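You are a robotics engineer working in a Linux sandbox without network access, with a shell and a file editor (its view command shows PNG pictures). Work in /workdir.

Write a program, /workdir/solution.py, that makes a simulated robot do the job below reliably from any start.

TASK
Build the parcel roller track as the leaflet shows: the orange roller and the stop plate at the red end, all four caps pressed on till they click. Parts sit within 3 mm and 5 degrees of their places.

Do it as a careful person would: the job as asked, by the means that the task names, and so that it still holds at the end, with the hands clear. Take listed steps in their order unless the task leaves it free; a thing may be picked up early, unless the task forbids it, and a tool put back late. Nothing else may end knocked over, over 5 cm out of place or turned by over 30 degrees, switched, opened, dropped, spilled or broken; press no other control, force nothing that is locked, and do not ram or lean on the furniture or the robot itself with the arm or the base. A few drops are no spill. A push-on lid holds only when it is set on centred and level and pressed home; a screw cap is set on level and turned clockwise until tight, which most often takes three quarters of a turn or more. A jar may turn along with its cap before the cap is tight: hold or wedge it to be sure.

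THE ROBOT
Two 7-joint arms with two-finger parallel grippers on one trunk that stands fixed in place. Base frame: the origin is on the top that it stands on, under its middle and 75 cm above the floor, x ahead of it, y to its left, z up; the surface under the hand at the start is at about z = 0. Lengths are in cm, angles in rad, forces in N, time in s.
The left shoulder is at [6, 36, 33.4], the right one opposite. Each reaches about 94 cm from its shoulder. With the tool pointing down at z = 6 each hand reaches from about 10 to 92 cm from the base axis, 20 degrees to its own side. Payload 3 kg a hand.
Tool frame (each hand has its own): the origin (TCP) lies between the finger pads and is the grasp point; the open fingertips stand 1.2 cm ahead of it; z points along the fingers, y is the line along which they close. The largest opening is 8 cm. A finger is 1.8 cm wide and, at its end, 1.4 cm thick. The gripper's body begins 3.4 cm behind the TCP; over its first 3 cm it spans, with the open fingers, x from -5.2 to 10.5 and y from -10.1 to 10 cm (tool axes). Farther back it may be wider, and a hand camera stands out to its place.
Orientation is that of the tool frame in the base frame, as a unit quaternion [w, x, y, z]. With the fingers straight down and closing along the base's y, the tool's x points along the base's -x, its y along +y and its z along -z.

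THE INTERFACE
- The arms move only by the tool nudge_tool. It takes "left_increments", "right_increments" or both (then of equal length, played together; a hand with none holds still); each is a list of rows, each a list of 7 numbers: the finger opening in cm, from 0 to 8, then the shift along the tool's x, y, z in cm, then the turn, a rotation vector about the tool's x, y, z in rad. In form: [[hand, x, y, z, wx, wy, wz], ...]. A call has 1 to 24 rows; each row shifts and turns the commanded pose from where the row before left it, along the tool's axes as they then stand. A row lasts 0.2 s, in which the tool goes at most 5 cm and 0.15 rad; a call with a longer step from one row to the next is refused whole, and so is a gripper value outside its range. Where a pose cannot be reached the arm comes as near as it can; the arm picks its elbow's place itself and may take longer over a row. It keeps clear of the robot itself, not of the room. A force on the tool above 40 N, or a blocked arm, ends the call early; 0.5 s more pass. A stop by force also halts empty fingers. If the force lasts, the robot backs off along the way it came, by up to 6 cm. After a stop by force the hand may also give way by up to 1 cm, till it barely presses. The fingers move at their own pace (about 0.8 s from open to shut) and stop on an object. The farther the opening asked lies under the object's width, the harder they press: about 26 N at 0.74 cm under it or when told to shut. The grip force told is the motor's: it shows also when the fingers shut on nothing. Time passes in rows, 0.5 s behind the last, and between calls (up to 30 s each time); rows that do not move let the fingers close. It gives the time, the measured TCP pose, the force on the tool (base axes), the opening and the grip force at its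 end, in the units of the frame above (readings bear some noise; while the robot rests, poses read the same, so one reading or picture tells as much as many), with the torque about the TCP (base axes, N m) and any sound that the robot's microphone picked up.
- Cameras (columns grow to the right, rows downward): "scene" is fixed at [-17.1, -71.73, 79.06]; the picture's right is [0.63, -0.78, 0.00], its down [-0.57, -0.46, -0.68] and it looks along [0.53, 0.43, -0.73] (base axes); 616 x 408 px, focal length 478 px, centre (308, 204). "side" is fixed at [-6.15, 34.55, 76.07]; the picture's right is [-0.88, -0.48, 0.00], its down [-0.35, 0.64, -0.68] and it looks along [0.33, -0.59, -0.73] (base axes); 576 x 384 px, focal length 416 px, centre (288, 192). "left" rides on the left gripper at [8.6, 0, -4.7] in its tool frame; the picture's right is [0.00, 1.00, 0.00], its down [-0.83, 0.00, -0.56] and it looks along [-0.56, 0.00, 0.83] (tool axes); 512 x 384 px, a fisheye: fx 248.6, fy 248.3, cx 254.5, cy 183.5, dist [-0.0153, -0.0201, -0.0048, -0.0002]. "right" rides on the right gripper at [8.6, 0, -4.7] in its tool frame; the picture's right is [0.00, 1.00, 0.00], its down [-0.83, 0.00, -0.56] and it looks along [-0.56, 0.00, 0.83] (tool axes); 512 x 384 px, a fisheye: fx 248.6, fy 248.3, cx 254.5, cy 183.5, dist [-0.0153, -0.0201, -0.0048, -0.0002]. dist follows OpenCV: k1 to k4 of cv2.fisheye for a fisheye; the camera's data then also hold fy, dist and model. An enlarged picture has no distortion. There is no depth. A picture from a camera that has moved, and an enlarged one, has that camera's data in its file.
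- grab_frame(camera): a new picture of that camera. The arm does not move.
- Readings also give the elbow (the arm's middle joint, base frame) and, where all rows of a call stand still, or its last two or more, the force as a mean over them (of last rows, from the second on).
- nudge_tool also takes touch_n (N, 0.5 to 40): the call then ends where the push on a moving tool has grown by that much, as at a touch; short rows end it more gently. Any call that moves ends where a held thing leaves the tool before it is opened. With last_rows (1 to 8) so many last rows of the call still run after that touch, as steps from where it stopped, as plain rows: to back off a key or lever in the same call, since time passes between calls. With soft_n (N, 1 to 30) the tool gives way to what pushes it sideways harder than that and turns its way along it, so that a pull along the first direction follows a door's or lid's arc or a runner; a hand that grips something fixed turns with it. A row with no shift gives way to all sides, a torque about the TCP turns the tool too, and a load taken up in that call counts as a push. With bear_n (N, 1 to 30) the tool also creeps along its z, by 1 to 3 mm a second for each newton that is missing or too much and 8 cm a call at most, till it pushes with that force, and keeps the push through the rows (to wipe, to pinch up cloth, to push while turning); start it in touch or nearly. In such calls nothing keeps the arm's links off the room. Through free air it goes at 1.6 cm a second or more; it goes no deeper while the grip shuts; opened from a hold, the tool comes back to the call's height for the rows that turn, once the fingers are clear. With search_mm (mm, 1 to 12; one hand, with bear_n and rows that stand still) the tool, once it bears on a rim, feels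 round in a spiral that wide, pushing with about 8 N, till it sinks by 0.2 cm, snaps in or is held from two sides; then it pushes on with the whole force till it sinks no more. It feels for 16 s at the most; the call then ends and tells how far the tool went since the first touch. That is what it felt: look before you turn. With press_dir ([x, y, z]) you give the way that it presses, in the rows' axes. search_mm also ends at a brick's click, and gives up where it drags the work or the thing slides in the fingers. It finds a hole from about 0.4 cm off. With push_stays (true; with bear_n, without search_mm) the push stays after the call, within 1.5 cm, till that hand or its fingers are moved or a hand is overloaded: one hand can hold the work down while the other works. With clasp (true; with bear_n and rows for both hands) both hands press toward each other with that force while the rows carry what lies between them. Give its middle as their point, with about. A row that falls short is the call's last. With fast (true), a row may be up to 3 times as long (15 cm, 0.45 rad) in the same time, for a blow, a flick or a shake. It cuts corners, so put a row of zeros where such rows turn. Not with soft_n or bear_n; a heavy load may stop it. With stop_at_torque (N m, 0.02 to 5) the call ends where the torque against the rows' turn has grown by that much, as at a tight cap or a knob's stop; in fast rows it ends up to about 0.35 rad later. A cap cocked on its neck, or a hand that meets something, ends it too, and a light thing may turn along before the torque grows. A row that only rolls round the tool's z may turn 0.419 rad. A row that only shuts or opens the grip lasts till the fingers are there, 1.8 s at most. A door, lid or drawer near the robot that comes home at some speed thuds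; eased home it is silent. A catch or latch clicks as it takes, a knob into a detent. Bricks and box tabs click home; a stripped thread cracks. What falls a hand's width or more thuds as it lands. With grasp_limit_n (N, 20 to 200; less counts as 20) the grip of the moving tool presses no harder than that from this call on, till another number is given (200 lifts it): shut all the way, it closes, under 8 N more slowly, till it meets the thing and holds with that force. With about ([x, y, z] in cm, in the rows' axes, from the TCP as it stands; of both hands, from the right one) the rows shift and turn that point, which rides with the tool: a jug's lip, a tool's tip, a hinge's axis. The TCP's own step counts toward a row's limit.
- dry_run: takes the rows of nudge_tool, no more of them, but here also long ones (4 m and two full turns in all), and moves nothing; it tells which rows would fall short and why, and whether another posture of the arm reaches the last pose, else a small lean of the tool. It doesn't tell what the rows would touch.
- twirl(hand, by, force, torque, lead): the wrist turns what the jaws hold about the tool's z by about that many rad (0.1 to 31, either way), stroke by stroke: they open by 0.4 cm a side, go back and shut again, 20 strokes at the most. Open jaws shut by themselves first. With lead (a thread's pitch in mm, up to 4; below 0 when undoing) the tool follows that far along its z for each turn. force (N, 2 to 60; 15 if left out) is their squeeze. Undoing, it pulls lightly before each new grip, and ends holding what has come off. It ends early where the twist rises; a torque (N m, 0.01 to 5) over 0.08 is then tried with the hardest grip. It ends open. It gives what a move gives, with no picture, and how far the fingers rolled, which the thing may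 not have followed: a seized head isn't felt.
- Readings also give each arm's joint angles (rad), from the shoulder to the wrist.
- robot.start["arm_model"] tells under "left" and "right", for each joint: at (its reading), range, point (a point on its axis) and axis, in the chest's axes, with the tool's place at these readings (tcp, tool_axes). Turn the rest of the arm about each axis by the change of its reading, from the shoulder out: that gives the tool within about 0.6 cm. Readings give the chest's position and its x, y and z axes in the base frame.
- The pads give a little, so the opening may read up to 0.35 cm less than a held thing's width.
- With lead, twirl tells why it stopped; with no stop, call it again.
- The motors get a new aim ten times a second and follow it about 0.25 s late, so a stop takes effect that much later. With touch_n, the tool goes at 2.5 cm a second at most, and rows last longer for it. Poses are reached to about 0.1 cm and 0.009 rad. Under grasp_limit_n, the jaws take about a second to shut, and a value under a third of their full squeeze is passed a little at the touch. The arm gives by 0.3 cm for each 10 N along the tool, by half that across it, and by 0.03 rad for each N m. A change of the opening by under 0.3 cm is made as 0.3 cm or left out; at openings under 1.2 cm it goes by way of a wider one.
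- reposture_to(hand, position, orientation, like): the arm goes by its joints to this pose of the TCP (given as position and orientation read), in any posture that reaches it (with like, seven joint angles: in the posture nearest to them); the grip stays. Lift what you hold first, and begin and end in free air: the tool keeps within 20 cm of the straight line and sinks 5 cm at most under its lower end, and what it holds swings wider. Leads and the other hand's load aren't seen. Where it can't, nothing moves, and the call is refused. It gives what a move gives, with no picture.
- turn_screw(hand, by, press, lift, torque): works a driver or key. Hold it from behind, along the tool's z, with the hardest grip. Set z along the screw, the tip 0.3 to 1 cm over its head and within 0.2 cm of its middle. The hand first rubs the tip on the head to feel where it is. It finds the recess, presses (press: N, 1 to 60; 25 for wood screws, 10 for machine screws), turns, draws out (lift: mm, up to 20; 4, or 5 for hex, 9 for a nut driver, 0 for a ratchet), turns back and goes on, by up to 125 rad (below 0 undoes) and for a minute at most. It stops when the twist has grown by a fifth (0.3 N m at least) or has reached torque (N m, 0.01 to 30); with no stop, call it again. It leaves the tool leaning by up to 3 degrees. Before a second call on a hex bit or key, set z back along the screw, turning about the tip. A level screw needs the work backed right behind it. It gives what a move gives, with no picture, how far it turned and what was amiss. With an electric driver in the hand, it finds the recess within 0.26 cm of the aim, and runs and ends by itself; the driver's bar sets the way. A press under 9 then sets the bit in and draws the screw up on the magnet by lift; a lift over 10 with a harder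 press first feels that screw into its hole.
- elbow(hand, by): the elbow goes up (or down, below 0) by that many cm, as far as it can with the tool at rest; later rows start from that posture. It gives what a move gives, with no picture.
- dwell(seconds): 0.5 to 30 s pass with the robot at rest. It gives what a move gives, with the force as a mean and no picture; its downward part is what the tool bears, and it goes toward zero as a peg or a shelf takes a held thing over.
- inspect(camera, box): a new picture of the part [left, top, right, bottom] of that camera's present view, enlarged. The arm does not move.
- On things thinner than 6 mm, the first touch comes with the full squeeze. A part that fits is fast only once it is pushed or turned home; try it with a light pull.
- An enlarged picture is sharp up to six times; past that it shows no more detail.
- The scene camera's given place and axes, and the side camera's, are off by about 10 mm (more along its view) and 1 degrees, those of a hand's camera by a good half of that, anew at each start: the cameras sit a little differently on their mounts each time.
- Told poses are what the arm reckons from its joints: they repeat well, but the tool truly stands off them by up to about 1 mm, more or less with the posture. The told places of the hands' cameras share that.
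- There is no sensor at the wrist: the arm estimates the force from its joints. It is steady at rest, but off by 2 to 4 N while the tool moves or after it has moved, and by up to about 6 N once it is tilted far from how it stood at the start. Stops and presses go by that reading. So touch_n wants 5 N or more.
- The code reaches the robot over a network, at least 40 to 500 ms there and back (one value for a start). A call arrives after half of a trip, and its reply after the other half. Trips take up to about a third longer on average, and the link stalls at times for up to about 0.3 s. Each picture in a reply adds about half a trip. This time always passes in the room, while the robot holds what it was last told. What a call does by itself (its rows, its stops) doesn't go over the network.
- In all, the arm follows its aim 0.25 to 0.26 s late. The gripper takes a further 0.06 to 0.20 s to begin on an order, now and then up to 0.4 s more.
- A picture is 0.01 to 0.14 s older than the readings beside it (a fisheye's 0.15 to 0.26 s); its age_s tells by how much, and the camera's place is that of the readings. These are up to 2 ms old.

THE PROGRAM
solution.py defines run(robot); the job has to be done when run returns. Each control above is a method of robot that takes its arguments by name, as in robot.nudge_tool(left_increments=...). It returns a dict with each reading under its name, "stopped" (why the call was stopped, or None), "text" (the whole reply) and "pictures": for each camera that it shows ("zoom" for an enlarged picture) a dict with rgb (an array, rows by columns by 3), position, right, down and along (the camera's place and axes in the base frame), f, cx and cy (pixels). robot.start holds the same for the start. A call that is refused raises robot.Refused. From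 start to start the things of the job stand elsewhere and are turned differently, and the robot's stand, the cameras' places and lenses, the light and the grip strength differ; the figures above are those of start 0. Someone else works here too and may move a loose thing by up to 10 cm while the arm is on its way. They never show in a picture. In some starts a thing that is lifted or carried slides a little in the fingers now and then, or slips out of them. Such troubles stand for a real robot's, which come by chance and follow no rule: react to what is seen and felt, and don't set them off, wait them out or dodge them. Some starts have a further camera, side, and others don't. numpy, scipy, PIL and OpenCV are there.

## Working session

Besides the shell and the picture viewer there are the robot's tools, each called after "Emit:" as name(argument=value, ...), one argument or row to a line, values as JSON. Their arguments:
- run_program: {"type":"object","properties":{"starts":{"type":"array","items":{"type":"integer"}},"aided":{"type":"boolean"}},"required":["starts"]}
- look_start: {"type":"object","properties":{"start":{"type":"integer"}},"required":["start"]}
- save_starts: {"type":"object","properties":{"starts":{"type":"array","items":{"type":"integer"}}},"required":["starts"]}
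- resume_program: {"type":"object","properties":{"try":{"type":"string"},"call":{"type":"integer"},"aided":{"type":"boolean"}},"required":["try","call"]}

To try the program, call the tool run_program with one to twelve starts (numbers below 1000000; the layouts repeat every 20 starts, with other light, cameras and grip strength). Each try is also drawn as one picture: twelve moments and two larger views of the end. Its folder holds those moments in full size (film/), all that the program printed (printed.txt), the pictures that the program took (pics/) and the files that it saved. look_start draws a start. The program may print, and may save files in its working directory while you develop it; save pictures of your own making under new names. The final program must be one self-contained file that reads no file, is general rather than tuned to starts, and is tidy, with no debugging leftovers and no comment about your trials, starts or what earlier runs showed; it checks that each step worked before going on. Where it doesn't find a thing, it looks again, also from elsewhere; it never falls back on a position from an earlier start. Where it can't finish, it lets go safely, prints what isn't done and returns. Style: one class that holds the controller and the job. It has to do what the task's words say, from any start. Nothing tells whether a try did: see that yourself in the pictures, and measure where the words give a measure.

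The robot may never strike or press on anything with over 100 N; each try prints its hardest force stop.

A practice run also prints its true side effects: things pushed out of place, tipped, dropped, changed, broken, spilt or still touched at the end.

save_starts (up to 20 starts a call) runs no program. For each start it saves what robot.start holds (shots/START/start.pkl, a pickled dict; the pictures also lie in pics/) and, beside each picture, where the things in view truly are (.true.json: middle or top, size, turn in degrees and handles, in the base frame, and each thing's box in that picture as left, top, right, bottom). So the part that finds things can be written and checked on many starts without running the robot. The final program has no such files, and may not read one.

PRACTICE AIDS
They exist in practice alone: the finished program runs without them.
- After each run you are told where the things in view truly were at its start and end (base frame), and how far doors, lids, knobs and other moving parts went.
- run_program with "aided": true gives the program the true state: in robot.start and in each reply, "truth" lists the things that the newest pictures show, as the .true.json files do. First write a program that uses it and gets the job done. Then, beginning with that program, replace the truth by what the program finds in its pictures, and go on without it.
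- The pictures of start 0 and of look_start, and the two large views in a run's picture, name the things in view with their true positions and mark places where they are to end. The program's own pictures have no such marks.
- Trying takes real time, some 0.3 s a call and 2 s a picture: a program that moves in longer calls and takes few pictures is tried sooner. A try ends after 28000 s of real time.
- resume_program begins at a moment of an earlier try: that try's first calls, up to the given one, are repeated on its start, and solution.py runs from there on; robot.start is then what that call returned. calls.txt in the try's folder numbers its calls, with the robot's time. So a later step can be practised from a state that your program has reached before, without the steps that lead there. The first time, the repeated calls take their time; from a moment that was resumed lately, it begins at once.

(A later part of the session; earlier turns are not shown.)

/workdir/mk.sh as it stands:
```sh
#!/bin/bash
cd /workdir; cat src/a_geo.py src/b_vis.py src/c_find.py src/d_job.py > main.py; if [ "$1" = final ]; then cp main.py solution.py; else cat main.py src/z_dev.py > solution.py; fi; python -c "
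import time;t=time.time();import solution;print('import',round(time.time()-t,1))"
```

```bash
cd /workdir && cat src/z_dev.py lg.sh ctx.sh vt.py ob.py t15.py
```

```text
# ---- development wrapper
import sys as _sys, pickle as _pk, time as _tm, traceback as _tb
_B=[None]; _TR=[None]
def _f(a,n=2): return '['+' '.join(('%.'+str(n)+'f')%x for x in np.ravel(a))+']'
def _ang(T):
    a=Rotation.from_matrix((T@turn("y",180))[:3,:3]).as_euler("ZYX",degrees=True); return a
def _ps(T): return _f(place_of(T))+_f(_ang(T),0)
def _truth(item):
    T=_TR[0]
    if not T or not hasattr(item,'kind'): return ''
    key={'rail':'rail','guide bar':'bar','blue roller':'blue','orange roller':'orange','stop plate':'stop','ramp':'ramp','cap':'cap'}[item.kind.name]
    T=[t for t in T if key in t['name'] and 'yaw' in t and 'tilt' in t]
    if not T: return ' T none'
    t=min(T,key=lambda t:np.linalg.norm(t['centre']-place_of(item.pose)))
    return ' T%s y%s t%s'%(t['centre'],t['yaw'],t['tilt'])
class _Robot:
    def __init__(s,r): s.r=r; s.start=r.start; s.Refused=r.Refused; s.n=0; s.rec=[('start',{},{a:b for a,b in r.start.items() if a not in('pictures','truth')})]
    def __getattr__(s,name):
        def call(**k):
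            s.n+=1
            try: out=getattr(s.r,name)(**k)
            except s.Refused as e: print('  #%d REFUSED'%s.n,name,str(e)[:200]); s.rec.append((name,k,str(e))); raise
            s.rec.append((name,k,{a:b for a,b in out.items() if a not in('pictures','truth')})); s.last=out
            if out.get('truth'): T=out['truth']; _TR[0]=T['things'] if isinstance(T,dict) else T
            if name=='dry_run':
                if 'every row is in reach' not in out['text']: print('  #%d dry'%s.n,out['text'][:260].replace('\n',' '))
            elif name not in('grab_frame','inspect','dwell'):
                ex=[l for l in out['text'].split('\n') if not l.startswith(('left','right_','right joints','chest','clock','stops so far'))]
                ex=' '.join(ex).replace('the force on the tool changed by as much as was asked','TOUCH').split('; the commanded')[0]
                arm=_B[0].arm; d=arm.side; p=_B[0].pose_of.__func__(Record(reading=out),arm)
                print('  #%d %.0fs %s%s F%s op%.2f J%s %s'%(s.n,out['clock'],d[0].upper(),_ps(p),_f(out[d+'_contact_force'],0),out[d+'_opening'],_f(out[d+'_joint angles'],1),ex[:300]))
            return out
        return call
def _wrap(name,after):
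    f=getattr(TrackBuilder,name,None)
    if f is None: return
    def g(s,*a,**k):
        t=_tm.process_time(); _FITS.clear()
        try: r=f(s,*a,**k)
        except RuntimeError as e:
            if not getattr(e,'told',0): print('!!',name,'#%d'%s.robot.n,e,' '.join(_FITS[-6:])); e.told=1
            raise
        m=after(s,r,*a)
        if m is not None: print(name,m,'(%.1fs)'%(_tm.process_time()-t) if _tm.process_time()-t>1.5 else '')
        return r
    setattr(TrackBuilder,name,g)
_FITS=[]; _LAST=['']; _fit=fit
def fit(*a,**k):
    r=_fit(*a,**k); _LAST[0]='%.2f/%d'%(r.support,r.merit); _FITS.append(_LAST[0]); return r
def _pp(p): return '%s%s y%.1f t%.1f'%(p.kind.name if hasattr(p,'kind') else '',_f(place_of(p.pose)),heading(p.pose),np.degrees(np.arccos(np.clip(p.pose[2,2],-1,1))))
def _plan(s,r,*a): return 'NONE' if r is None else '%s %s cost %.1f take%s put%s hold%s'%(r.take.arm.side,_pp(r.take.part),r.cost,_ps(r.take.hand),_ps(r.put.hand),_ps(r.take.grip.hold))+(' meet%s %s'%(_ps(r.meeting@r.take.grip.hold),_ps(r.meeting@r.taking)) if r.meeting is not None else '')
_wrap('calibrate_on',lambda s,r,*a:' '.join(_FITS[-6:])+_pp(Record(pose=r[0]))+' mount'+_f(step_of(s.arm.mount),3))
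_wrap('set_up',lambda s,r,*a:'missing %s leaflet '%[k.name for k in KINDS if s.missing(k)]+(_pp(s.leaflet) if s.leaflet else 'NONE')+'; '+'; '.join(_pp(p) for p in s.parts))
_wrap('survey',lambda s,r,*a:'missing %s open %d'%([k.name for k in KINDS if s.missing(k)],len(s.open_steps())))
_wrap('forget',lambda s,r,p:_sys._getframe(2).f_code.co_name+' '+_pp(p)+' '+_LAST[0]); _wrap('press_home',lambda s,r,*a:str(r))
_wrap('find_fallen',lambda s,r,v,k,*a:'%s %s %s'%(k.name,r,_pp(s.parts[-1])+_truth(s.parts[-1]) if r else ''))
_wrap('locate_track',lambda s,r,*a:' '.join(_FITS)+' '+_pp(Record(pose=r)))
_wrap('locate_held',lambda s,r,*a:' '.join(_FITS[-3:])+' '+_pp(s.held)+' slid'+_f(place_of(s.arm.planned.hold@s.arm.grip))+_f(np.degrees(step_of(s.arm.planned.hold@s.arm.grip)[3:]),1)+_truth(s.held))
_wrap('workable_plan',_plan); _wrap('plan_handover',_plan)
_wrap('pick',lambda s,r,p:'%s %s %s'%(r,' '.join(_FITS),_truth(p.part)))
for _n in ('thread','slot_in'): _wrap(_n,lambda s,r,seat,*a:'%s h%s'%(r,_f(s.ends_over(seat))))
_wrap('press_from_above',lambda s,r,*a:'h%.2f %s'%(r,s.sounds))
_wrap('put_on_pin',lambda s,r,seat,*a:'%s h%.2f %s'%(r,s.height_over(seat),s.sounds))
_wrap('seated',lambda s,r,p,seat,*a:'%s %s %s%s'%(r,' '.join(_FITS),_pp(p),_truth(p)))
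for _n in ('travel','align','place','do_step','set_down','recover','hand_over','attempt','put_away','close_on'): _wrap(_n,lambda *a:None)
_SNAP=[]; _look=TrackBuilder.look
def look(s,*a,**k):
    a=[list(x) for x in a]; v=_look(s,*a,**k); a=a[0] if a else None; out=s.robot.last; A=s.arm
    _SNAP.append(dict(n=s.robot.n,why=_sys._getframe(1).f_code.co_name,pic={c:b for c,b in list(out['pictures'].values())[0].items() if c!='rgb'},box=a,hand=s.hand,opening=s.opening,mount=A.mount,white=A.white,offset=A.offset,side=A.side,
        bed=None if s.bed is None else s.bed.pose.copy(),leaflet=None if s.leaflet is None else s.leaflet.pose.copy(),grip=None if A.grip is None else A.grip.copy(),
        parts=[(p.kind.name,p.pose.copy(),'held' if p is s.held else 'placed' if any(p is t.part for t in s.steps) else 'loose') for p in s.parts],stands=[(k.name,t.pose.copy()) for t in s.stands for k in KINDS if k.stand is t.shape],truth=[(t['name'],list(t['centre']),t.get('yaw'),t.get('tilt')) for t in _TR[0] or [] if 'centre' in t]))
    return v
TrackBuilder.look=look
def _scenario(b): b.build()
#SCENARIO
def run(robot):
    real=_sys.stdout; _sys.stdout=open('log.txt','w',buffering=1); R=_Robot(robot); b=TrackBuilder(R); _B[0]=b; t=_tm.time()
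    try: _scenario(b)
    except Exception: _tb.print_exc(file=_sys.stdout)
    print('cpu %.0f real %.0f'%(_tm.process_time(),_tm.time()-t))
    _pk.dump(_SNAP,open('snap.pkl','wb'))
    _pk.dump([(n,k,o if isinstance(o,str) else {a:b for a,b in o.items() if a!='pictures'}) for n,k,o in R.rec],open('calls.pkl','wb'))
    _sys.stdout=real
    print('done',sum(s.part is not None for s in b.steps),'/15',*[l[3:60].strip()+';' for l in open('log.txt') if l.startswith(('!!','Stop','Trace'))][:8])
#!/bin/bash
# lg.sh run [from-pattern] : vision/summary lines only
awk -v p="${2:-.}" '$0~p{f=1} f' runs/$1/log.txt | grep -v "^  #" | cut -c1-${W:-200}
#!/bin/bash
# ctx.sh run : context round the troubles
grep -n -B${B:-7} -A${A:-1} -m${M:-4} '^!!' runs/$1/log.txt | grep -v "^--" | sed -E 's/ J\[[^]]*\]//; s/^[0-9]+[-:]//' | cut -c1-${W:-230}
import pickle,glob,os,sys,time
exec(open('/workdir/src/a_geo.py').read()+open('/workdir/src/b_vis.py').read()+open('/workdir/src/c_find.py').read())
np.set_printoptions(precision=3,suppress=True,linewidth=200)
def ld(run,n,mount=np.eye(4),white=None,op=8):
    p=pickle.load(open(f'/workdir/runs/{run}/{n}.pkl','rb')); H=np.eye(4); H[:3,3],H[:3,:3]=p['right_pose']
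    return make_view(p,H,op,mount,white)
def tr(run,n): return pickle.load(open(f'/workdir/runs/{run}/{n}.truth','rb'))
def show(view,bodies,others=(),sc=1,col=(255,0,255),gam=.7):
    im=cv2.resize(np.clip((view.rgb/255)**gam*255,0,255).astype(np.uint8),None,fx=sc,fy=sc,interpolation=cv2.INTER_CUBIC)
    for b in bodies:
        e=visible_edges(view,[b],[o for o in others if o is not b],5000)
        for u,v in (e.pixels+.5)*sc-.5: im[int(round(v)),int(round(u))]=col
    return im
def save(name,ims,cols):
    h=max(i.shape[0] for i in ims);w=max(i.shape[1] for i in ims); M=np.zeros((h*((len(ims)+cols-1)//cols),w*cols,3),np.uint8)
    for k,i in enumerate(ims): M[k//cols*h:k//cols*h+i.shape[0],k%cols*w:k%cols*w+i.shape[1]]=i
    cv2.imwrite('/workdir/v/'+name+'.png',M[:,:,::-1])
RUNS=['012_start%d'%i for i in (2,3,4,5,7,8,9,10,11,12)]+['011_start1']
BP=shift(23.6,-24,1.4)@turn('z',-90)
import json
from PIL import Image
def lp(n,run='015_start0'):
    p=json.load(open(f'/workdir/runs/{run}/pics/{n}.json')); p['rgb']=np.array(Image.open(f'/workdir/runs/{run}/pics/{n}.png').convert('RGB')); return p
KN={k.name:k for k in (RAIL,BAR,BLUE_ROLLER,ORANGE_ROLLER,PLATE,RAMP,CAP)}
def snaps(run):
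    S=pickle.load(open(f'/workdir/runs/{run}/snap.pkl','rb')); F=sorted(f for f in glob.glob(f'/workdir/runs/{run}/pics/*.png') if '/000_' not in f)
    F.sort(key=lambda f:int(os.path.basename(f).split('_')[0]))
    assert 0<=len(F)-len(S)<=1,(len(F),len(S))
    for s,f in zip(S,F): s['file']=f
    return {s['n']:s for s in S}
def sv(s,mount=None):
    p=dict(s['pic']); p['rgb']=np.array(Image.open(s['file']).convert('RGB')); return make_view(p,Record(mount=s['mount'] if mount is None else mount,white=s['white'],offset=s.get('offset',np.eye(4))),s['hand'],s['opening'])
def sthings(s):
    T=[thing(KN[k].shape,p,kind=KN[k],state=st,stray=False) for k,p,st in s['parts']]
    return [thing(BED.shape,s['bed'],kind=BED,state='bed')]+T
import pickle,sys,glob,os,time
exec(open('/workdir/vt.py').read().replace("open('/workdir/src/c_find.py').read())","open('/workdir/src/c_find.py').read()+open('/workdir/src/d_job.py').read())"))
class Fake:
    Refused=KeyError
    def __init__(s,k=0): s.start=pickle.load(open(f'/workdir/shots/{k}/start.pkl','rb'))
def builder(s):
    b=TrackBuilder(Fake()); b.arm.mount=s['mount']; b.arm.white=s['white']; bed=s['bed']; b.bed=thing(BED.shape,bed)
    b.steps=steps_of_leaflet(-1)
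    b.stands=[thing(KN[k].stand,p) for k,p in s.get('stands',[])]; b.leaflet=thing(LEAFLET.shape,s['leaflet']); b.parts=sthings(s)[1:]
    for p in b.parts:
        if p.state=='placed': min([t for t in b.steps if t.kind is p.kind],key=lambda t:np.linalg.norm(place_of(bed@t.seat)-place_of(p.pose))).part=p
    return b
def margin(h):
    a=h[:3,2]; t=place_of(h)-21*a-np.array([6,-36,33.4]); l=t@a; s=np.linalg.norm(t-l*a); return np.hypot(s-8.8,l)-21.3
def ps(T): return '%s%s'%(np.round(place_of(T),1),np.round(Rotation.from_matrix((T@turn('y',180))[:3,:3]).as_euler('ZYX',degrees=True)))
exec(open('/workdir/ob.py').read())
S=snaps('025_start0'); s0=[s for s in S.values() if s['why']=='pick'][0]
def fresh(nsteps):
    b=builder(s0); b.stands=[thing(p.kind.stand,p.pose) for p in b.parts if p.kind.stand]; b.mark_out_spots()
    b.in_reach=lambda *a:True; b.use=lambda a:setattr(b,'arm',a); b.pose_of=lambda a:a.park
    for st in b.steps[:nsteps]:
        p=min(b.loose(st.kind),key=lambda p:p.pose[1,3]); p.pose=b.bed.pose@st.seat; st.part=p
    return b
def case(name,n,xy,yaw,rest,floor=.6):
    b=fresh(n); st=b.steps[n]; p=min(b.loose(st.kind),key=lambda p:p.pose[1,3]); R=turn('z',yaw)@rest
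    p.pose=levelled(p.kind,shift(*xy,floor-lowest(thing(p.shape,R)))@R); p.stray=True; t=time.time()
    r=b.plan_for([p],b.bed.pose@st.seat)
    print(name,'%.0fs'%(time.time()-t),'NONE' if r is None else '%s %.1f take%s put%s tilt%.0f'%(r.take.arm.side,r.cost,ps(r.take.hand),ps(r.put.hand),np.degrees(np.arccos(min(1,r.put.pose[2,2]))))+(' meet %s %s'%(ps(r.meeting@r.take.grip.hold),ps(r.meeting@r.taking)) if r.meeting is not None else ''),flush=True)
if __name__=='__main__':
    case('rail side',0,(30,-4),5,ON_SIDE); case('rail side on bed',0,(23.6,-24),80,turn('x',-90),1.4); case('rail over',1,(30,-3),5,OVERTURNED)
    case('bar side',9,(30,0),20,ON_SIDE); case('plate flat',8,(30,-2),40,ON_SIDE)
    case('ramp high',7,(30,-2),40,turn('x',-90)); case('ramp slope',7,(30,-2),40,turn('x',148))
    case('cap side',11,(38,-25),40,turn('y',90)); case('cap over',11,(38,-25),40,OVERTURNED); case('roller',2,(34,-24),85,np.eye(4)); case('ramp normal',7,(39.2,-33),-90,np.eye(4))
```

```bash
cd /workdir && ./mk.sh && cp -r src old/src_026pre
```

```text
import 0.8
```

Emit:
run_program(
  starts=[2,3],
  aided=true,
)

```text
start 2: the program ran to its end; ended at 874 s after 598 calls; force stops 0; side effects: none; picture: runs/026_start2/film.png
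truly, at the start (base frame, cm): slotted rail middle [29.8, -4.0, 2.0], turned 0.0 degrees; yellow guide bar middle [29.8, 6.4, 1.7], turned 0.0 degrees; slotted rail middle [29.8, 1.2, 2.0], turned 0.0 degrees; yellow guide bar middle [29.8, 11.6, 1.7], turned 0.0 degrees; blue roller middle [22.4, -45.6, 2.1], turned -90.0 degrees; blue roller middle [22.4, -58.6, 2.1], turned -90.0 degrees; blue roller middle [37.2, -45.6, 2.1], turned -90.0 degrees; blue roller middle [37.2, -52.1, 2.1], turned -90.0 degrees; orange brake roller middle [22.4, -52.1, 2.1], turned -90.0 degrees; red stop plate middle [40.3, -13.5, 3.9], turned 0.0 degrees; green ramp middle [39.2, -33.0, 2.2], turned 0.0 degrees; push cap middle [36.7, -8.8, 1.5], turned 163.0 degrees; push cap middle [36.8, -15.5, 1.5], turned 1.0 degrees; push cap middle [34.1, -29.8, 1.5], turned 69.0 degrees; push cap middle [34.8, -38.0, 1.5], turned -90.0 degrees; track leaflet middle [55.2, -24.0, 13.3], turned -90.0 degrees
truly, at the end (base frame, cm): slotted rail middle [17.7, -24.1, 2.8], turned -90.0 degrees; yellow guide bar middle [17.7, -23.9, 5.3], turned 90.0 degrees; slotted rail middle [29.4, -24.1, 2.8], turned -90.0 degrees; yellow guide bar middle [29.4, -24.0, 5.3], turned -90.0 degrees; blue roller middle [23.6, -15.5, 3.3], turned -90.0 degrees; blue roller middle [23.6, -19.8, 3.3], turned -90.0 degrees; blue roller middle [23.7, -24.1, 3.3], turned -90.0 degrees; blue roller middle [23.5, -28.4, 3.3], turned -90.0 degrees; orange brake roller middle [23.5, -32.7, 3.3], turned -90.0 degrees; red stop plate middle [23.5, -35.7, 4.5], turned -90.0 degrees; green ramp middle [23.6, -11.4, 3.0], turned -90.0 degrees; push cap middle [17.8, -10.6, 7.3], turned -97.0 degrees; push cap middle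 [29.3, -37.5, 7.3], turned -19.0 degrees; push cap middle [29.4, -10.7, 7.3], turned 159.0 degrees; push cap middle [17.7, -37.4, 7.3], turned -13.0 degrees; washcloth middle [23.0, -79.8, 2.2], its own corners [[21.9, -84.6, 0.3], [29.1, -75.8, 0.3], [19.6, -77.7, 3.9], [13.7, -86.8, 0.3]], 28% lying open
done 15 /15

start 3: the program ran to its end; ended at 777 s after 585 calls; force stops 0; side effects: none; picture: runs/026_start3/film.png
truly, at the start (base frame, cm): slotted rail middle [29.8, -4.0, 2.0], turned 0.0 degrees; yellow guide bar middle [29.8, 6.4, 1.7], turned 0.0 degrees; slotted rail middle [29.8, 1.2, 2.0], turned 0.0 degrees; yellow guide bar middle [38.1, 13.0, 1.7], turned 5.0 degrees; blue roller middle [22.4, -45.6, 2.1], turned -90.0 degrees; blue roller middle [22.4, -58.6, 2.1], turned -90.0 degrees; blue roller middle [37.2, -45.6, 2.1], turned -90.0 degrees; blue roller middle [37.2, -52.1, 2.1], turned -90.0 degrees; orange brake roller middle [22.4, -52.1, 2.1], turned -90.0 degrees; red stop plate middle [40.3, -13.5, 3.9], turned 0.0 degrees; green ramp middle [39.2, -33.0, 2.2], turned 0.0 degrees; push cap middle [33.8, -8.0, 1.5], turned 114.0 degrees; push cap middle [34.8, -15.5, 1.5], turned -90.0 degrees; push cap middle [34.8, -32.5, 1.5], turned -90.0 degrees; push cap middle [33.8, -41.0, 1.5], turned -150.0 degrees; track leaflet middle [55.2, -24.0, 13.3], turned -90.0 degrees
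truly, at the end (base frame, cm): slotted rail middle [17.9, -24.1, 2.8], turned -90.0 degrees; yellow guide bar middle [17.7, -23.9, 5.3], turned 90.0 degrees; slotted rail middle [29.5, -24.0, 2.8], turned 90.0 degrees; yellow guide bar middle [29.5, -23.9, 5.3], turned 90.0 degrees; blue roller middle [23.8, -15.5, 3.3], turned -90.0 degrees; blue roller middle [23.7, -19.8, 3.3], turned -90.0 degrees; blue roller middle [23.8, -24.1, 3.3], turned -90.0 degrees; blue roller middle [23.8, -28.4, 3.3], turned -90.0 degrees; orange brake roller middle [23.7, -32.7, 3.3], turned -90.0 degrees; red stop plate middle [23.6, -35.6, 4.5], turned -90.0 degrees; green ramp middle [23.7, -11.4, 3.0], turned -90.0 degrees; push cap middle [17.8, -37.4, 7.3], turned 56.0 degrees; push cap middle [17.8, -10.6, 7.3], turned -10.0 degrees; push cap middle [29.4, -37.4, 7.3], turned -109.0 degrees; push cap middle [29.4, -10.6, 7.3], turned -120.0 degrees; washcloth middle [23.0, -79.8, 2.2], its own corners [[21.9, -84.6, 0.3], [29.1, -75.8, 0.3], [19.6, -77.7, 3.9], [13.7, -86.8, 0.3]], 28% lying open
done 15 /15
```

```bash
cd /workdir && for r in 026_start2 026_start3; do echo "=== $r"; grep -E '^(!!|forget|survey|find_fallen|press_home|set_up|cpu|plan_handover|The track|Not done|Stopped)' runs/$r/log.txt | cut -c1-220; done
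```

```text
=== 026_start2
set_up missing [] leaflet [45.43 -24.02 0.50] y-90.2 t0.6; stop plate[40.18 -13.57 3.91] y90.2 t0.0; ramp[39.04 -33.06 2.16] y-90.1 t0.0; guide bar[29.60 11.46 1.71] y0.0 t0.0; guide bar[29.64 6.32 1.71] y0.0 t0.0; rail[
survey missing [] open 0 
The track is built.
cpu 77 real 1002
=== 026_start3
set_up missing [] leaflet [45.88 -24.53 0.24] y-89.4 t0.6; stop plate[40.34 -13.50 3.89] y90.6 t0.0; ramp[39.35 -32.97 2.14] y-89.8 t0.0; guide bar[29.79 6.36 1.69] y0.3 t0.0; guide bar[38.13 12.97 1.69] y5.1 t0.0; rail[
survey missing [] open 0 
The track is built.
cpu 76 real 884
```

View /workdir/runs/026_start3/film.png

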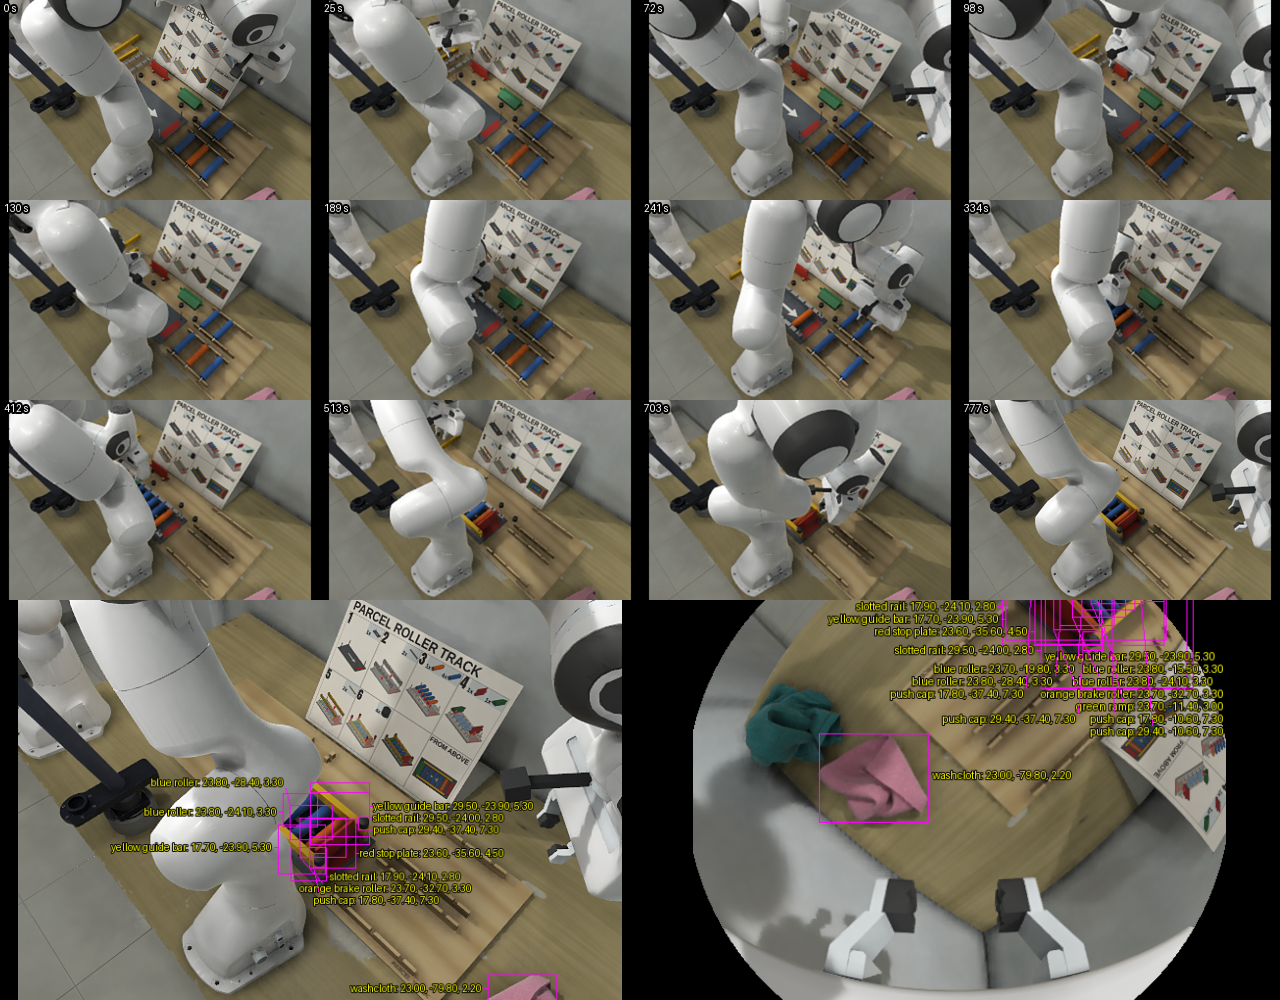

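Emit:
run_program(
  starts=[6,4,7,8,9,10],
  aided=true,
)

```text
start 6: the program ran to its end; ended at 1204 s after 746 calls; force stops 1, the hardest at 48 N; side effects: none; picture: runs/027_start6/film.png
truly, at the start (base frame, cm): slotted rail middle [29.8, -4.0, 2.0], turned 0.0 degrees; yellow guide bar middle [34.5, 6.7, 1.7], turned 178.0 degrees; slotted rail middle [38.0, 1.1, 2.0], turned -176.0 degrees; yellow guide bar middle [28.7, 15.5, 1.7], turned 12.0 degrees; blue roller middle [22.4, -45.6, 2.1], turned -90.0 degrees; blue roller middle [22.4, -58.6, 2.1], turned -90.0 degrees; blue roller middle [37.2, -45.6, 2.1], turned -90.0 degrees; blue roller middle [37.2, -52.1, 2.1], turned -90.0 degrees; orange brake roller middle [22.4, -52.1, 2.1], turned -90.0 degrees; red stop plate middle [40.3, -13.5, 3.9], turned 0.0 degrees; green ramp middle [39.2, -33.0, 2.2], turned 0.0 degrees; push cap middle [34.8, -10.0, 1.5], turned -90.0 degrees; push cap middle [36.4, -15.9, 1.5], turned -11.0 degrees; push cap middle [34.8, -32.5, 1.5], turned -90.0 degrees; push cap middle [34.8, -38.0, 1.5], turned -90.0 degrees; track leaflet middle [55.2, -24.0, 13.3], turned -90.0 degrees
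truly, at the end (base frame, cm): slotted rail middle [29.4, -24.0, 2.8], turned 90.0 degrees; yellow guide bar middle [17.8, -24.0, 5.3], turned -90.0 degrees; slotted rail middle [17.8, -24.0, 2.8], turned -90.0 degrees; yellow guide bar middle [29.4, -23.9, 5.3], turned -90.0 degrees; blue roller middle [23.6, -15.4, 3.3], turned -90.0 degrees; blue roller middle [23.6, -24.0, 3.3], turned -90.0 degrees; blue roller middle [23.7, -19.7, 3.3], turned -90.0 degrees; blue roller middle [23.6, -28.3, 3.3], turned -90.0 degrees; orange brake roller middle [23.6, -32.6, 3.3], turned -90.0 degrees; red stop plate middle [23.8, -35.6, 4.5], turned -90.0 degrees; green ramp middle [23.6, -11.3, 3.0], turned -90.0 degrees; push cap middle [17.8, -37.4, 7.3], turned -170.0 degrees; push cap middle [17.7, -10.6, 7.3], turned 78.0 degrees; push cap middle [29.4, -37.4, 7.3], turned -130.0 degrees; push cap middle [29.3, -10.6, 7.3], turned 0.0 degrees; washcloth middle [23.0, -79.8, 2.2], its own corners [[21.9, -84.6, 0.3], [29.1, -75.8, 0.3], [19.6, -77.7, 3.9], [13.7, -86.8, 0.3]], 28% lying open
done 15 /15 pick #361 the part is no longer where it was 0.00/-170; travel #411 the part slipped in the fingers; attempt #485 there is no way to take the part; pick #527 the part slipped in the fingers;

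start 4: the program ran to its end; ended at 826 s after 633 calls; force stops 0; side effects: none; picture: runs/027_start4/film.png
truly, at the start (base frame, cm): slotted rail middle [25.3, -4.9, 2.0], turned 179.0 degrees; yellow guide bar middle [29.8, 6.4, 1.7], turned 0.0 degrees; slotted rail middle [29.8, 1.2, 2.0], turned 0.0 degrees; yellow guide bar middle [29.8, 11.6, 1.7], turned 0.0 degrees; blue roller middle [22.4, -45.6, 2.1], turned -90.0 degrees; blue roller middle [22.4, -58.6, 2.1], turned -90.0 degrees; blue roller middle [37.2, -45.6, 2.1], turned -90.0 degrees; blue roller middle [37.2, -52.1, 2.1], turned -90.0 degrees; orange brake roller middle [22.4, -52.1, 2.1], turned -90.0 degrees; red stop plate middle [40.3, -13.5, 3.9], turned 0.0 degrees; green ramp middle [39.2, -33.0, 2.2], turned 0.0 degrees; push cap middle [37.1, -12.0, 1.5], turned 76.0 degrees; push cap middle [36.9, -18.0, 1.5], turned 5.0 degrees; push cap middle [34.8, -32.5, 1.5], turned -90.0 degrees; push cap middle [34.8, -38.0, 1.5], turned -90.0 degrees; track leaflet middle [55.2, -24.0, 13.3], turned -90.0 degrees
truly, at the end (base frame, cm): slotted rail middle [29.4, -23.9, 2.8], turned 90.0 degrees; yellow guide bar middle [29.5, -23.9, 5.3], turned -90.0 degrees; slotted rail middle [17.8, -24.0, 2.8], turned -90.0 degrees; yellow guide bar middle [17.7, -23.9, 5.3], turned -90.0 degrees; blue roller middle [23.6, -15.3, 3.3], turned -90.0 degrees; blue roller middle [23.6, -19.7, 3.3], turned -90.0 degrees; blue roller middle [23.7, -24.0, 3.3], turned -90.0 degrees; blue roller middle [23.6, -28.2, 3.3], turned -90.0 degrees; orange brake roller middle [23.6, -32.6, 3.3], turned -90.0 degrees; red stop plate middle [23.7, -35.6, 4.5], turned -90.0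 degrees; green ramp middle [23.6, -11.3, 3.0], turned -90.0 degrees; push cap middle [17.8, -10.6, 7.3], turned 125.0 degrees; push cap middle [29.4, -10.6, 7.3], turned 65.0 degrees; push cap middle [29.4, -37.4, 7.3], turned -131.0 degrees; push cap middle [17.8, -37.3, 7.4], turned -11.0 degrees; washcloth middle [23.0, -79.8, 2.2], its own corners [[21.9, -84.6, 0.3], [29.1, -75.8, 0.3], [19.6, -77.7, 3.9], [13.7, -86.8, 0.3]], 28% lying open
done 15 /15

start 7: the program ran to its end; ended at 812 s after 579 calls; force stops 0; side effects: none; picture: runs/027_start7/film.png
truly, at the start (base frame, cm): slotted rail middle [29.8, -4.0, 2.0], turned 0.0 degrees; yellow guide bar middle [29.8, 6.4, 1.7], turned 0.0 degrees; slotted rail middle [29.8, 1.2, 2.0], turned 0.0 degrees; yellow guide bar middle [29.8, 11.6, 1.7], turned 0.0 degrees; blue roller middle [22.4, -45.6, 2.1], turned -90.0 degrees; blue roller middle [22.4, -58.6, 2.1], turned -90.0 degrees; blue roller middle [37.2, -45.6, 2.1], turned -90.0 degrees; blue roller middle [37.2, -52.1, 2.1], turned -90.0 degrees; orange brake roller middle [22.4, -52.1, 2.1], turned -90.0 degrees; red stop plate middle [40.3, -13.5, 3.9], turned 0.0 degrees; green ramp middle [41.6, -27.9, 2.2], turned 6.0 degrees; push cap middle [37.5, -9.7, 1.5], turned 93.0 degrees; push cap middle [36.0, -19.3, 1.5], turned -54.0 degrees; push cap middle [34.8, -32.5, 1.5], turned -90.0 degrees; push cap middle [34.8, -38.0, 1.5], turned -90.0 degrees; track leaflet middle [55.2, -24.0, 13.3], turned -90.0 degrees
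truly, at the end (base frame, cm): slotted rail middle [17.8, -24.0, 2.8], turned -90.0 degrees; yellow guide bar middle [17.8, -23.9, 5.3], turned 90.0 degrees; slotted rail middle [29.5, -24.0, 2.8], turned -90.0 degrees; yellow guide bar middle [29.5, -23.9, 5.3], turned -90.0 degrees; blue roller middle [23.6, -15.4, 3.3], turned -90.0 degrees; blue roller middle [23.7, -19.8, 3.3], turned -90.0 degrees; blue roller middle [23.6, -28.4, 3.3], turned -90.0 degrees; blue roller middle [23.7, -24.0, 3.3], turned -90.0 degrees; orange brake roller middle [23.6, -32.7, 3.3], turned -90.0 degrees; red stop plate middle [23.7, -35.6, 4.5], turned -90.0 degrees; green ramp middle [23.6, -11.3, 3.0], turned -90.0 degrees; push cap middle [29.4, -37.4, 7.3], turned 63.0 degrees; push cap middle [17.8, -10.6, 7.3], turned 15.0 degrees; push cap middle [29.4, -10.6, 7.3], turned -19.0 degrees; push cap middle [17.8, -37.4, 7.3], turned -38.0 degrees; washcloth middle [23.0, -79.8, 2.2], its own corners [[21.9, -84.6, 0.3], [29.1, -75.8, 0.3], [19.6, -77.7, 3.9], [13.7, -86.8, 0.3]], 28% lying open
done 15 /15

start 8: the program ran to its end; ended at 788 s after 602 calls; force stops 0; side effects: none; picture: runs/027_start8/film.png
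truly, at the start (base frame, cm): slotted rail middle [29.8, -4.0, 2.0], turned 0.0 degrees; yellow guide bar middle [29.8, 6.4, 1.7], turned 0.0 degrees; slotted rail middle [29.8, 1.2, 2.0], turned 0.0 degrees; yellow guide bar middle [29.8, 11.6, 1.7], turned 0.0 degrees; blue roller middle [22.4, -45.6, 2.1], turned -90.0 degrees; blue roller middle [22.4, -58.6, 2.1], turned -90.0 degrees; blue roller middle [37.2, -45.6, 2.1], turned -90.0 degrees; blue roller middle [37.2, -52.1, 2.1], turned -90.0 degrees; orange brake roller middle [22.4, -52.1, 2.1], turned -90.0 degrees; red stop plate middle [40.3, -13.5, 3.9], turned 0.0 degrees; green ramp middle [39.2, -33.0, 2.2], turned 0.0 degrees; push cap middle [37.1, -7.5, 1.5], turned 19.0 degrees; push cap middle [35.5, -19.9, 1.5], turned -60.0 degrees; push cap middle [34.3, -27.3, 1.5], turned 156.0 degrees; push cap middle [34.8, -38.0, 1.5], turned -90.0 degrees; track leaflet middle [55.2, -24.0, 13.3], turned -90.0 degrees
truly, at the end (base frame, cm): slotted rail middle [17.7, -24.1, 2.8], turned -90.0 degrees; yellow guide bar middle [17.7, -23.9, 5.3], turned 90.0 degrees; slotted rail middle [29.5, -24.1, 2.8], turned -90.0 degrees; yellow guide bar middle [29.5, -23.9, 5.3], turned -90.0 degrees; blue roller middle [23.6, -15.5, 3.3], turned -90.0 degrees; blue roller middle [23.5, -19.8, 3.3], turned -90.0 degrees; blue roller middle [23.6, -24.1, 3.3], turned -90.0 degrees; blue roller middle [23.6, -28.4, 3.3], turned -90.0 degrees; orange brake roller middle [23.6, -32.7, 3.3], turned -90.0 degrees; red stop plate middle [23.6, -35.7, 4.5], turned -90.0 degrees; green ramp middle [23.5, -11.4, 3.0], turned -90.0 degrees; push cap middle [17.8, -37.4, 7.3], turned -82.0 degrees; push cap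 middle [17.8, -10.6, 7.3], turned 12.0 degrees; push cap middle [29.4, -37.4, 7.3], turned 125.0 degrees; push cap middle [29.4, -10.6, 7.3], turned -8.0 degrees; washcloth middle [23.0, -79.8, 2.2], its own corners [[21.9, -84.6, 0.3], [29.1, -75.8, 0.3], [19.6, -77.7, 3.9], [13.7, -86.8, 0.3]], 28% lying open
done 15 /15

start 9: the program ran to its end; ended at 811 s after 572 calls; force stops 0; side effects: none; picture: runs/027_start9/film.png
truly, at the start (base frame, cm): slotted rail middle [29.8, -4.0, 2.0], turned 0.0 degrees; yellow guide bar middle [29.8, 6.4, 1.7], turned 0.0 degrees; slotted rail middle [29.8, 1.2, 2.0], turned 0.0 degrees; yellow guide bar middle [29.8, 11.6, 1.7], turned 0.0 degrees; blue roller middle [22.4, -45.6, 2.1], turned -90.0 degrees; blue roller middle [22.4, -58.6, 2.1], turned -90.0 degrees; blue roller middle [37.2, -45.6, 2.1], turned -90.0 degrees; blue roller middle [37.2, -52.1, 2.1], turned -90.0 degrees; orange brake roller middle [22.4, -52.1, 2.1], turned -90.0 degrees; red stop plate middle [40.3, -13.5, 3.9], turned 0.0 degrees; green ramp middle [39.2, -33.0, 2.2], turned 0.0 degrees; push cap middle [35.5, -15.0, 1.5], turned -41.0 degrees; push cap middle [36.4, -20.4, 1.5], turned 85.0 degrees; push cap middle [34.8, -32.5, 1.5], turned -90.0 degrees; push cap middle [34.8, -38.0, 1.5], turned -90.0 degrees; track leaflet middle [55.2, -24.0, 13.3], turned -90.0 degrees
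truly, at the end (base frame, cm): slotted rail middle [17.7, -24.0, 2.8], turned -90.0 degrees; yellow guide bar middle [17.8, -23.9, 5.3], turned 90.0 degrees; slotted rail middle [29.5, -24.0, 2.8], turned -90.0 degrees; yellow guide bar middle [29.5, -23.9, 5.3], turned -90.0 degrees; blue roller middle [23.7, -15.4, 3.3], turned -90.0 degrees; blue roller middle [23.7, -24.0, 3.3], turned -90.0 degrees; blue roller middle [23.7, -19.7, 3.3], turned -90.0 degrees; blue roller middle [23.6, -28.3, 3.3], turned -90.0 degrees; orange brake roller middle [23.6, -32.6, 3.3], turned -90.0 degrees; red stop plate middle [23.7, -35.6, 4.5], turned -90.0 degrees; green ramp middle [23.6, -11.3, 3.0], turned -90.0 degrees; push cap middle [29.4, -37.4, 7.3], turned -71.0 degrees; push cap middle [17.8, -10.6, 7.3], turned 155.0 degrees; push cap middle [29.4, -10.6, 7.3], turned -19.0 degrees; push cap middle [17.8, -37.4, 7.3], turned -10.0 degrees; washcloth middle [23.0, -79.8, 2.2], its own corners [[21.9, -84.6, 0.3], [29.1, -75.8, 0.3], [19.6, -77.7, 3.9], [13.7, -86.8, 0.3]], 28% lying open
done 15 /15

start 10: the program ran to its end; ended at 834 s after 558 calls; force stops 0; side effects: none; picture: runs/027_start10/film.png
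truly, at the start (base frame, cm): slotted rail middle [29.8, -4.0, 2.0], turned 0.0 degrees; yellow guide bar middle [29.8, 6.4, 1.7], turned 0.0 degrees; slotted rail middle [29.8, 1.2, 2.0], turned 0.0 degrees; yellow guide bar middle [29.8, 11.6, 1.7], turned 0.0 degrees; blue roller middle [22.4, -45.6, 2.1], turned -90.0 degrees; blue roller middle [22.4, -58.6, 2.1], turned -90.0 degrees; blue roller middle [37.2, -45.6, 2.1], turned -90.0 degrees; blue roller middle [37.2, -52.1, 2.1], turned -90.0 degrees; orange brake roller middle [22.4, -52.1, 2.1], turned -90.0 degrees; red stop plate middle [40.3, -13.5, 3.9], turned 0.0 degrees; green ramp middle [39.2, -33.0, 2.2], turned 0.0 degrees; push cap middle [34.8, -11.9, 1.5], turned 176.0 degrees; push cap middle [34.8, -15.5, 1.5], turned -90.0 degrees; push cap middle [34.8, -32.5, 1.5], turned -90.0 degrees; push cap middle [34.8, -38.0, 1.5], turned -90.0 degrees; track leaflet middle [55.2, -24.0, 13.3], turned -90.0 degrees
truly, at the end (base frame, cm): slotted rail middle [17.7, -24.1, 2.8], turned -90.0 degrees; yellow guide bar middle [17.8, -23.9, 5.3], turned 90.0 degrees; slotted rail middle [29.5, -24.1, 2.8], turned -90.0 degrees; yellow guide bar middle [29.5, -23.9, 5.3], turned -90.0 degrees; blue roller middle [23.6, -15.5, 3.3], turned -90.0 degrees; blue roller middle [23.6, -24.1, 3.3], turned -90.0 degrees; blue roller middle [23.6, -19.8, 3.3], turned -90.0 degrees; blue roller middle [23.6, -28.3, 3.3], turned -90.0 degrees; orange brake roller middle [23.6, -32.7, 3.3], turned -90.0 degrees; red stop plate middle [23.7, -35.6, 4.5], turned -90.0 degrees; green ramp middle [23.6, -11.4, 3.0], turned -90.0 degrees; push cap middle [17.8, -37.4, 7.3], turned 117.0 degrees; push cap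 middle [17.8, -10.6, 7.3], turned -20.0 degrees; push cap middle [29.4, -37.4, 7.3], turned -130.0 degrees; push cap middle [29.4, -10.6, 7.3], turned 1.0 degrees; washcloth middle [23.0, -79.8, 2.2], its own corners [[21.9, -84.6, 0.3], [29.1, -75.8, 0.3], [19.6, -77.7, 3.9], [13.7, -86.8, 0.3]], 28% lying open
truly, parts that move: right drawer of the table slides from 0 (shut) to 310 (open) mm: 0 at the start, 0 to 0 on the way, 0 at the end
done 15 /15
```

```bash
cd /workdir && for r in 027_start{6,4,7,8,9,10}; do echo "=== $r"; grep -E '^(!!|forget|survey|find_fallen|press_home|cpu|plan_handover|The track|Not done|Stopped|put_on_pin|press_from_above)|^[a-z ]*: ' runs/$r/log.txt | cut -c1-220; done
```

```text
=== 027_start6
!! pick #361 the part is no longer where it was 0.00/-170
forget attempt guide bar[28.85 15.45 1.68] y12.4 t0.0 0.00/-170 
guide bar: the part is no longer where it was
find_fallen guide bar True guide bar[31.58 11.91 1.69] y11.8 t0.8 T[31.5, 11.9, 1.7] y11.0 t0 (14.6s)
survey missing [] open 6 (16.2s)
!! travel #411 the part slipped in the fingers 
forget attempt guide bar[31.49 11.51 10.52] y12.0 t1.1 0.99/203 
guide bar: the part slipped in the fingers
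find_fallen guide bar True guide bar[31.85 11.28 1.93] y11.1 t36.2 T[31.8, 11.3, 1.9] y11.0 t38 (13.9s)
survey missing [] open 6 (15.4s)
plan_handover NONE 
plan_handover NONE 
plan_handover NONE 
plan_handover NONE 
plan_handover NONE 
plan_handover NONE 
forget attempt guide bar[31.85 11.28 1.93] y11.1 t36.2 0.98/347 
!! attempt #485 there is no way to take the part 
guide bar: there is no way to take the part
find_fallen guide bar True guide bar[31.94 10.77 1.32] y-170.8 t90.5 T[31.9, 10.7, 1.3] y9.0 t90 (13.4s)
survey missing [] open 5 (14.7s)
plan_handover left guide bar[31.94 10.77 1.32] y-170.8 t90.5 cost 3.6 take[35.02 11.28 2.60][9 25 -1] put[29.56 -22.31 6.13][90 29 0] hold[-3.13 1.27 -0.00][-155 0 90] meet[33.61 2.11 29.10][163 21 32] [37.05 -1.47 28.43
!! pick #527 the part slipped in the fingers 
forget attempt guide bar[31.88 10.75 3.56] y-170.8 t90.3 1.00/210 
guide bar: the part slipped in the fingers
find_fallen guide bar True guide bar[32.03 10.67 1.29] y9.7 t89.6 T[31.9, 10.7, 1.3] y9.0 t90 (14.0s)
survey missing [] open 5 (15.5s)
plan_handover left guide bar[32.03 10.67 1.29] y9.7 t89.6 cost 3.6 take[35.10 11.20 2.58][10 25 -0] put[29.56 -22.31 6.13][90 29 0] hold[3.13 1.27 0.00][-25 0 -90] meet[38.16 2.51 28.63][8 12 -62] [34.79 -1.20 28.75][-16
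put_on_pin True h0.34 [] 
press_from_above h-0.04 ['snap'] 
put_on_pin True h0.07 ['snap'] 
put_on_pin True h0.10 ['snap'] 
put_on_pin True h0.06 ['snap'] 
survey missing [] open 0 
The track is built.
cpu 171 real 1709
=== 027_start4
put_on_pin True h0.61 [] 
press_from_above h0.14 ['snap'] 
put_on_pin True h0.08 ['snap'] 
put_on_pin True h-0.15 ['snap'] 
put_on_pin True h0.02 ['snap'] 
survey missing [] open 0 
The track is built.
cpu 87 real 1296
=== 027_start7
put_on_pin True h0.49 [] 
press_from_above h0.01 ['snap'] 
put_on_pin True h-0.21 ['snap'] 
put_on_pin True h-0.01 ['snap'] 
put_on_pin True h0.09 ['snap'] 
survey missing [] open 0 
The track is built.
cpu 87 real 1268
=== 027_start8
put_on_pin True h0.64 [] 
press_from_above h0.03 ['snap'] 
put_on_pin True h0.09 ['snap'] 
put_on_pin True h0.08 ['snap'] 
put_on_pin True h0.19 [] 
press_from_above h0.11 ['snap'] 
survey missing [] open 0 
The track is built.
cpu 86 real 1205
=== 027_start9
put_on_pin True h0.14 [] 
press_from_above h-0.01 ['snap'] 
put_on_pin True h0.07 ['snap'] 
put_on_pin True h0.11 ['snap'] 
put_on_pin True h0.09 ['snap'] 
survey missing [] open 0 
The track is built.
cpu 90 real 1290
=== 027_start10
put_on_pin True h0.60 [] 
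press_from_above h-0.06 ['snap'] 
put_on_pin True h0.07 ['snap'] 
put_on_pin True h0.01 ['snap'] 
put_on_pin True h0.05 ['snap'] 
survey missing [] open 0 
The track is built.
cpu 86 real 1229
```

```bash
cd /workdir && grep -n -B12 -A8 -m1 '^press_from_above' runs/027_start4/log.txt | sed -E 's/ J\[[^]]*\]//' | cut -c1-260; echo; grep -n -B6 -A22 -m1 '^!! travel #411' runs/027_start6/log.txt | sed -E 's/ J\[[^]]*\]//' | cut -c1-260
```

```text
307-  #519 650s R[19.61 -37.31 10.60][-0 49 -0] F[-1 0 0] op1.91 
308-locate_held 0.95/35 0.92/35 0.95/77 cap[19.38 -37.26 9.89] y-0.4 t0.2 slid[-0.01 0.06 0.08][0.0 0.1 0.0] T[19.4, -37.3, 9.8] y-11.0 t0 
309-locate_track 0.89/320 0.90/329 0.84/272 [23.71 -23.92 1.40] y-90.3 t0.2 
310-  #524 654s R[18.10 -37.30 9.67][-1 49 -0] F[-1 2 1] op1.91 
311-  #525 656s R[18.07 -37.30 8.62][-0 49 -0] F[-1 -0 3] op1.91 
312-put_on_pin True h0.61 [] 
313-  #526 657s R[18.08 -37.32 8.62][0 49 0] F[-2 -1 2] op2.41 
314-  #527 659s R[18.01 -37.24 13.61][0 49 0] F[-1 2 1] op2.41 
315-  #528 660s R[18.01 -37.24 13.61][0 49 0] F[-1 2 1] op0.00 
316-  #529 661s R[18.17 -37.34 13.09][0 49 0] F[-2 3 1] op0.00 
317-  #530 665s R[18.12 -37.37 9.75][0 49 0] F[-4 3 2] op0.00 heard: snap stopped in row 16 (right hand): TOUCH
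318-  #531 667s R[18.11 -37.35 13.73][-0 49 -0] F[-2 2 2] op0.00 
319:press_from_above h0.14 ['snap'] 
320-  #535 670s R[18.15 -30.37 15.77][-0 49 -0] F[-1 2 2] op0.00 
321-seated True 1.00/58 1.00/57 cap[17.80 -37.27 7.29] y-0.3 t0.2 T[17.8, -37.3, 7.4] y-11.0 t0 
322-workable_plan right cap[37.15 -11.99 1.48] y-0.3 t0.0 cost 2.2 take[37.26 -11.89 2.34][40 30 0] put[17.79 -10.30 8.10][90 30 0] hold[0.15 0.00 0.86][0 30 0] (6.2s)
323-  #540 681s R[37.23 -11.83 8.34][40 30 0] F[-2 -0 -1] op3.10 
324-  #543 684s R[37.36 -11.92 5.88][40 30 -0] F[-2 1 2] op3.10 
325-  #544 687s R[37.27 -11.87 2.30][40 30 0] F[-1 1 2] op3.10 
326-  #545 688s R[37.26 -11.87 2.29][40 30 0] F[-1 1 2] op1.91 
327-  #546 690s R[37.27 -11.87 4.80][40 30 0] F[-1 0 -1] op1.91 

227-  #406 600s R[34.90 12.40 6.06][12 36 1] F[-0 0 0] op2.52 
228-  #407 603s R[35.00 12.49 2.51][12 36 1] F[-2 1 -1] op2.52 
229-  #408 604s R[35.01 12.49 2.52][12 36 1] F[-2 1 -1] op1.39 
230-  #409 606s R[34.96 12.49 5.01][12 36 1] F[-1 0 -3] op1.39 
231-pick True   T[31.4, 11.9, 4.2] y11.0 t0 
232-  #411 608s R[34.80 12.15 11.39][13 35 1] F[-2 1 -1] op0.00 stopped in row 5 (right hand): the held thing left the tool
233:!! travel #411 the part slipped in the fingers 
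234-forget attempt guide bar[31.49 11.51 10.52] y12.0 t1.1 0.99/203 
235-guide bar: the part slipped in the fingers
236-  #412 609s R[34.81 12.18 11.38][13 36 1] F[-2 1 -1] op0.00 
237-  #413 610s R[34.81 12.18 11.37][13 36 1] F[-2 1 -0] op0.41 
238-  #414 613s R[34.76 12.13 15.39][13 36 1] F[-0 -0 -2] op0.41 
239-  #416 616s R[35.96 3.90 26.01][0 34 0] F[-1 0 -1] op0.41 
240-  #420 620s R[36.04 -23.91 26.09][-0 34 -0] F[-1 -1 -2] op0.41 
241-  #424 626s R[35.99 -52.02 26.04][-0 34 -0] F[-0 0 -1] op0.41 
242-locate_track 0.85/279 0.85/285 0.87/318 [23.70 -23.93 1.35] y-90.0 t0.2 
243-  #428 640s R[28.05 -66.01 35.98][-45 15 -0] F[-1 -1 -1] op0.41 
244-  #431 646s L[43.45 11.26 16.11][-0 34 -0] F[2 3 0] op7.99 
245-  #436 650s L[34.59 18.21 16.09][-0 34 -0] F[0 3 1] op7.99 
246-  #441 655s L[34.48 4.27 16.09][0 34 0] F[2 4 -1] op7.99 
247-find_fallen guide bar True guide bar[31.85 11.28 1.93] y11.1 t36.2 T[31.8, 11.3, 1.9] y11.0 t38 (13.9s)
248-survey missing [] open 6 (15.4s)
249-workable_plan NONE 
250-plan_handover NONE 
251-plan_handover NONE 
252-plan_handover NONE 
253-  #444 dry left hand would fall short: row 11, 12, 13, 14 (row 11: the arm would meet the other arm; short by 0.6 cm and 0.035 rad; no clear posture reaches the last pose from here; it does with the tool turned by [-0.192, 0.175, 0.07] rad about the base a
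254-  #446 dry left hand would fall short: row 11, 12, 13, 14 (row 11: the arm would meet the other arm; short by 1.4 cm and 0.07 rad; no clear posture reaches the last pose from here; it does with the tool turned by [0.0, 0.471, 0.209] rad about the base axes
255-  #448 dry left hand would fall short: row 11, 12, 13, 14 (row 11: the arm would meet the other arm; short by 3.1 cm and 0.14 rad; no clear posture reaches the last pose from here; it does with the tool turned by [0.0, 0.454, 0.262] rad about the base axes
```

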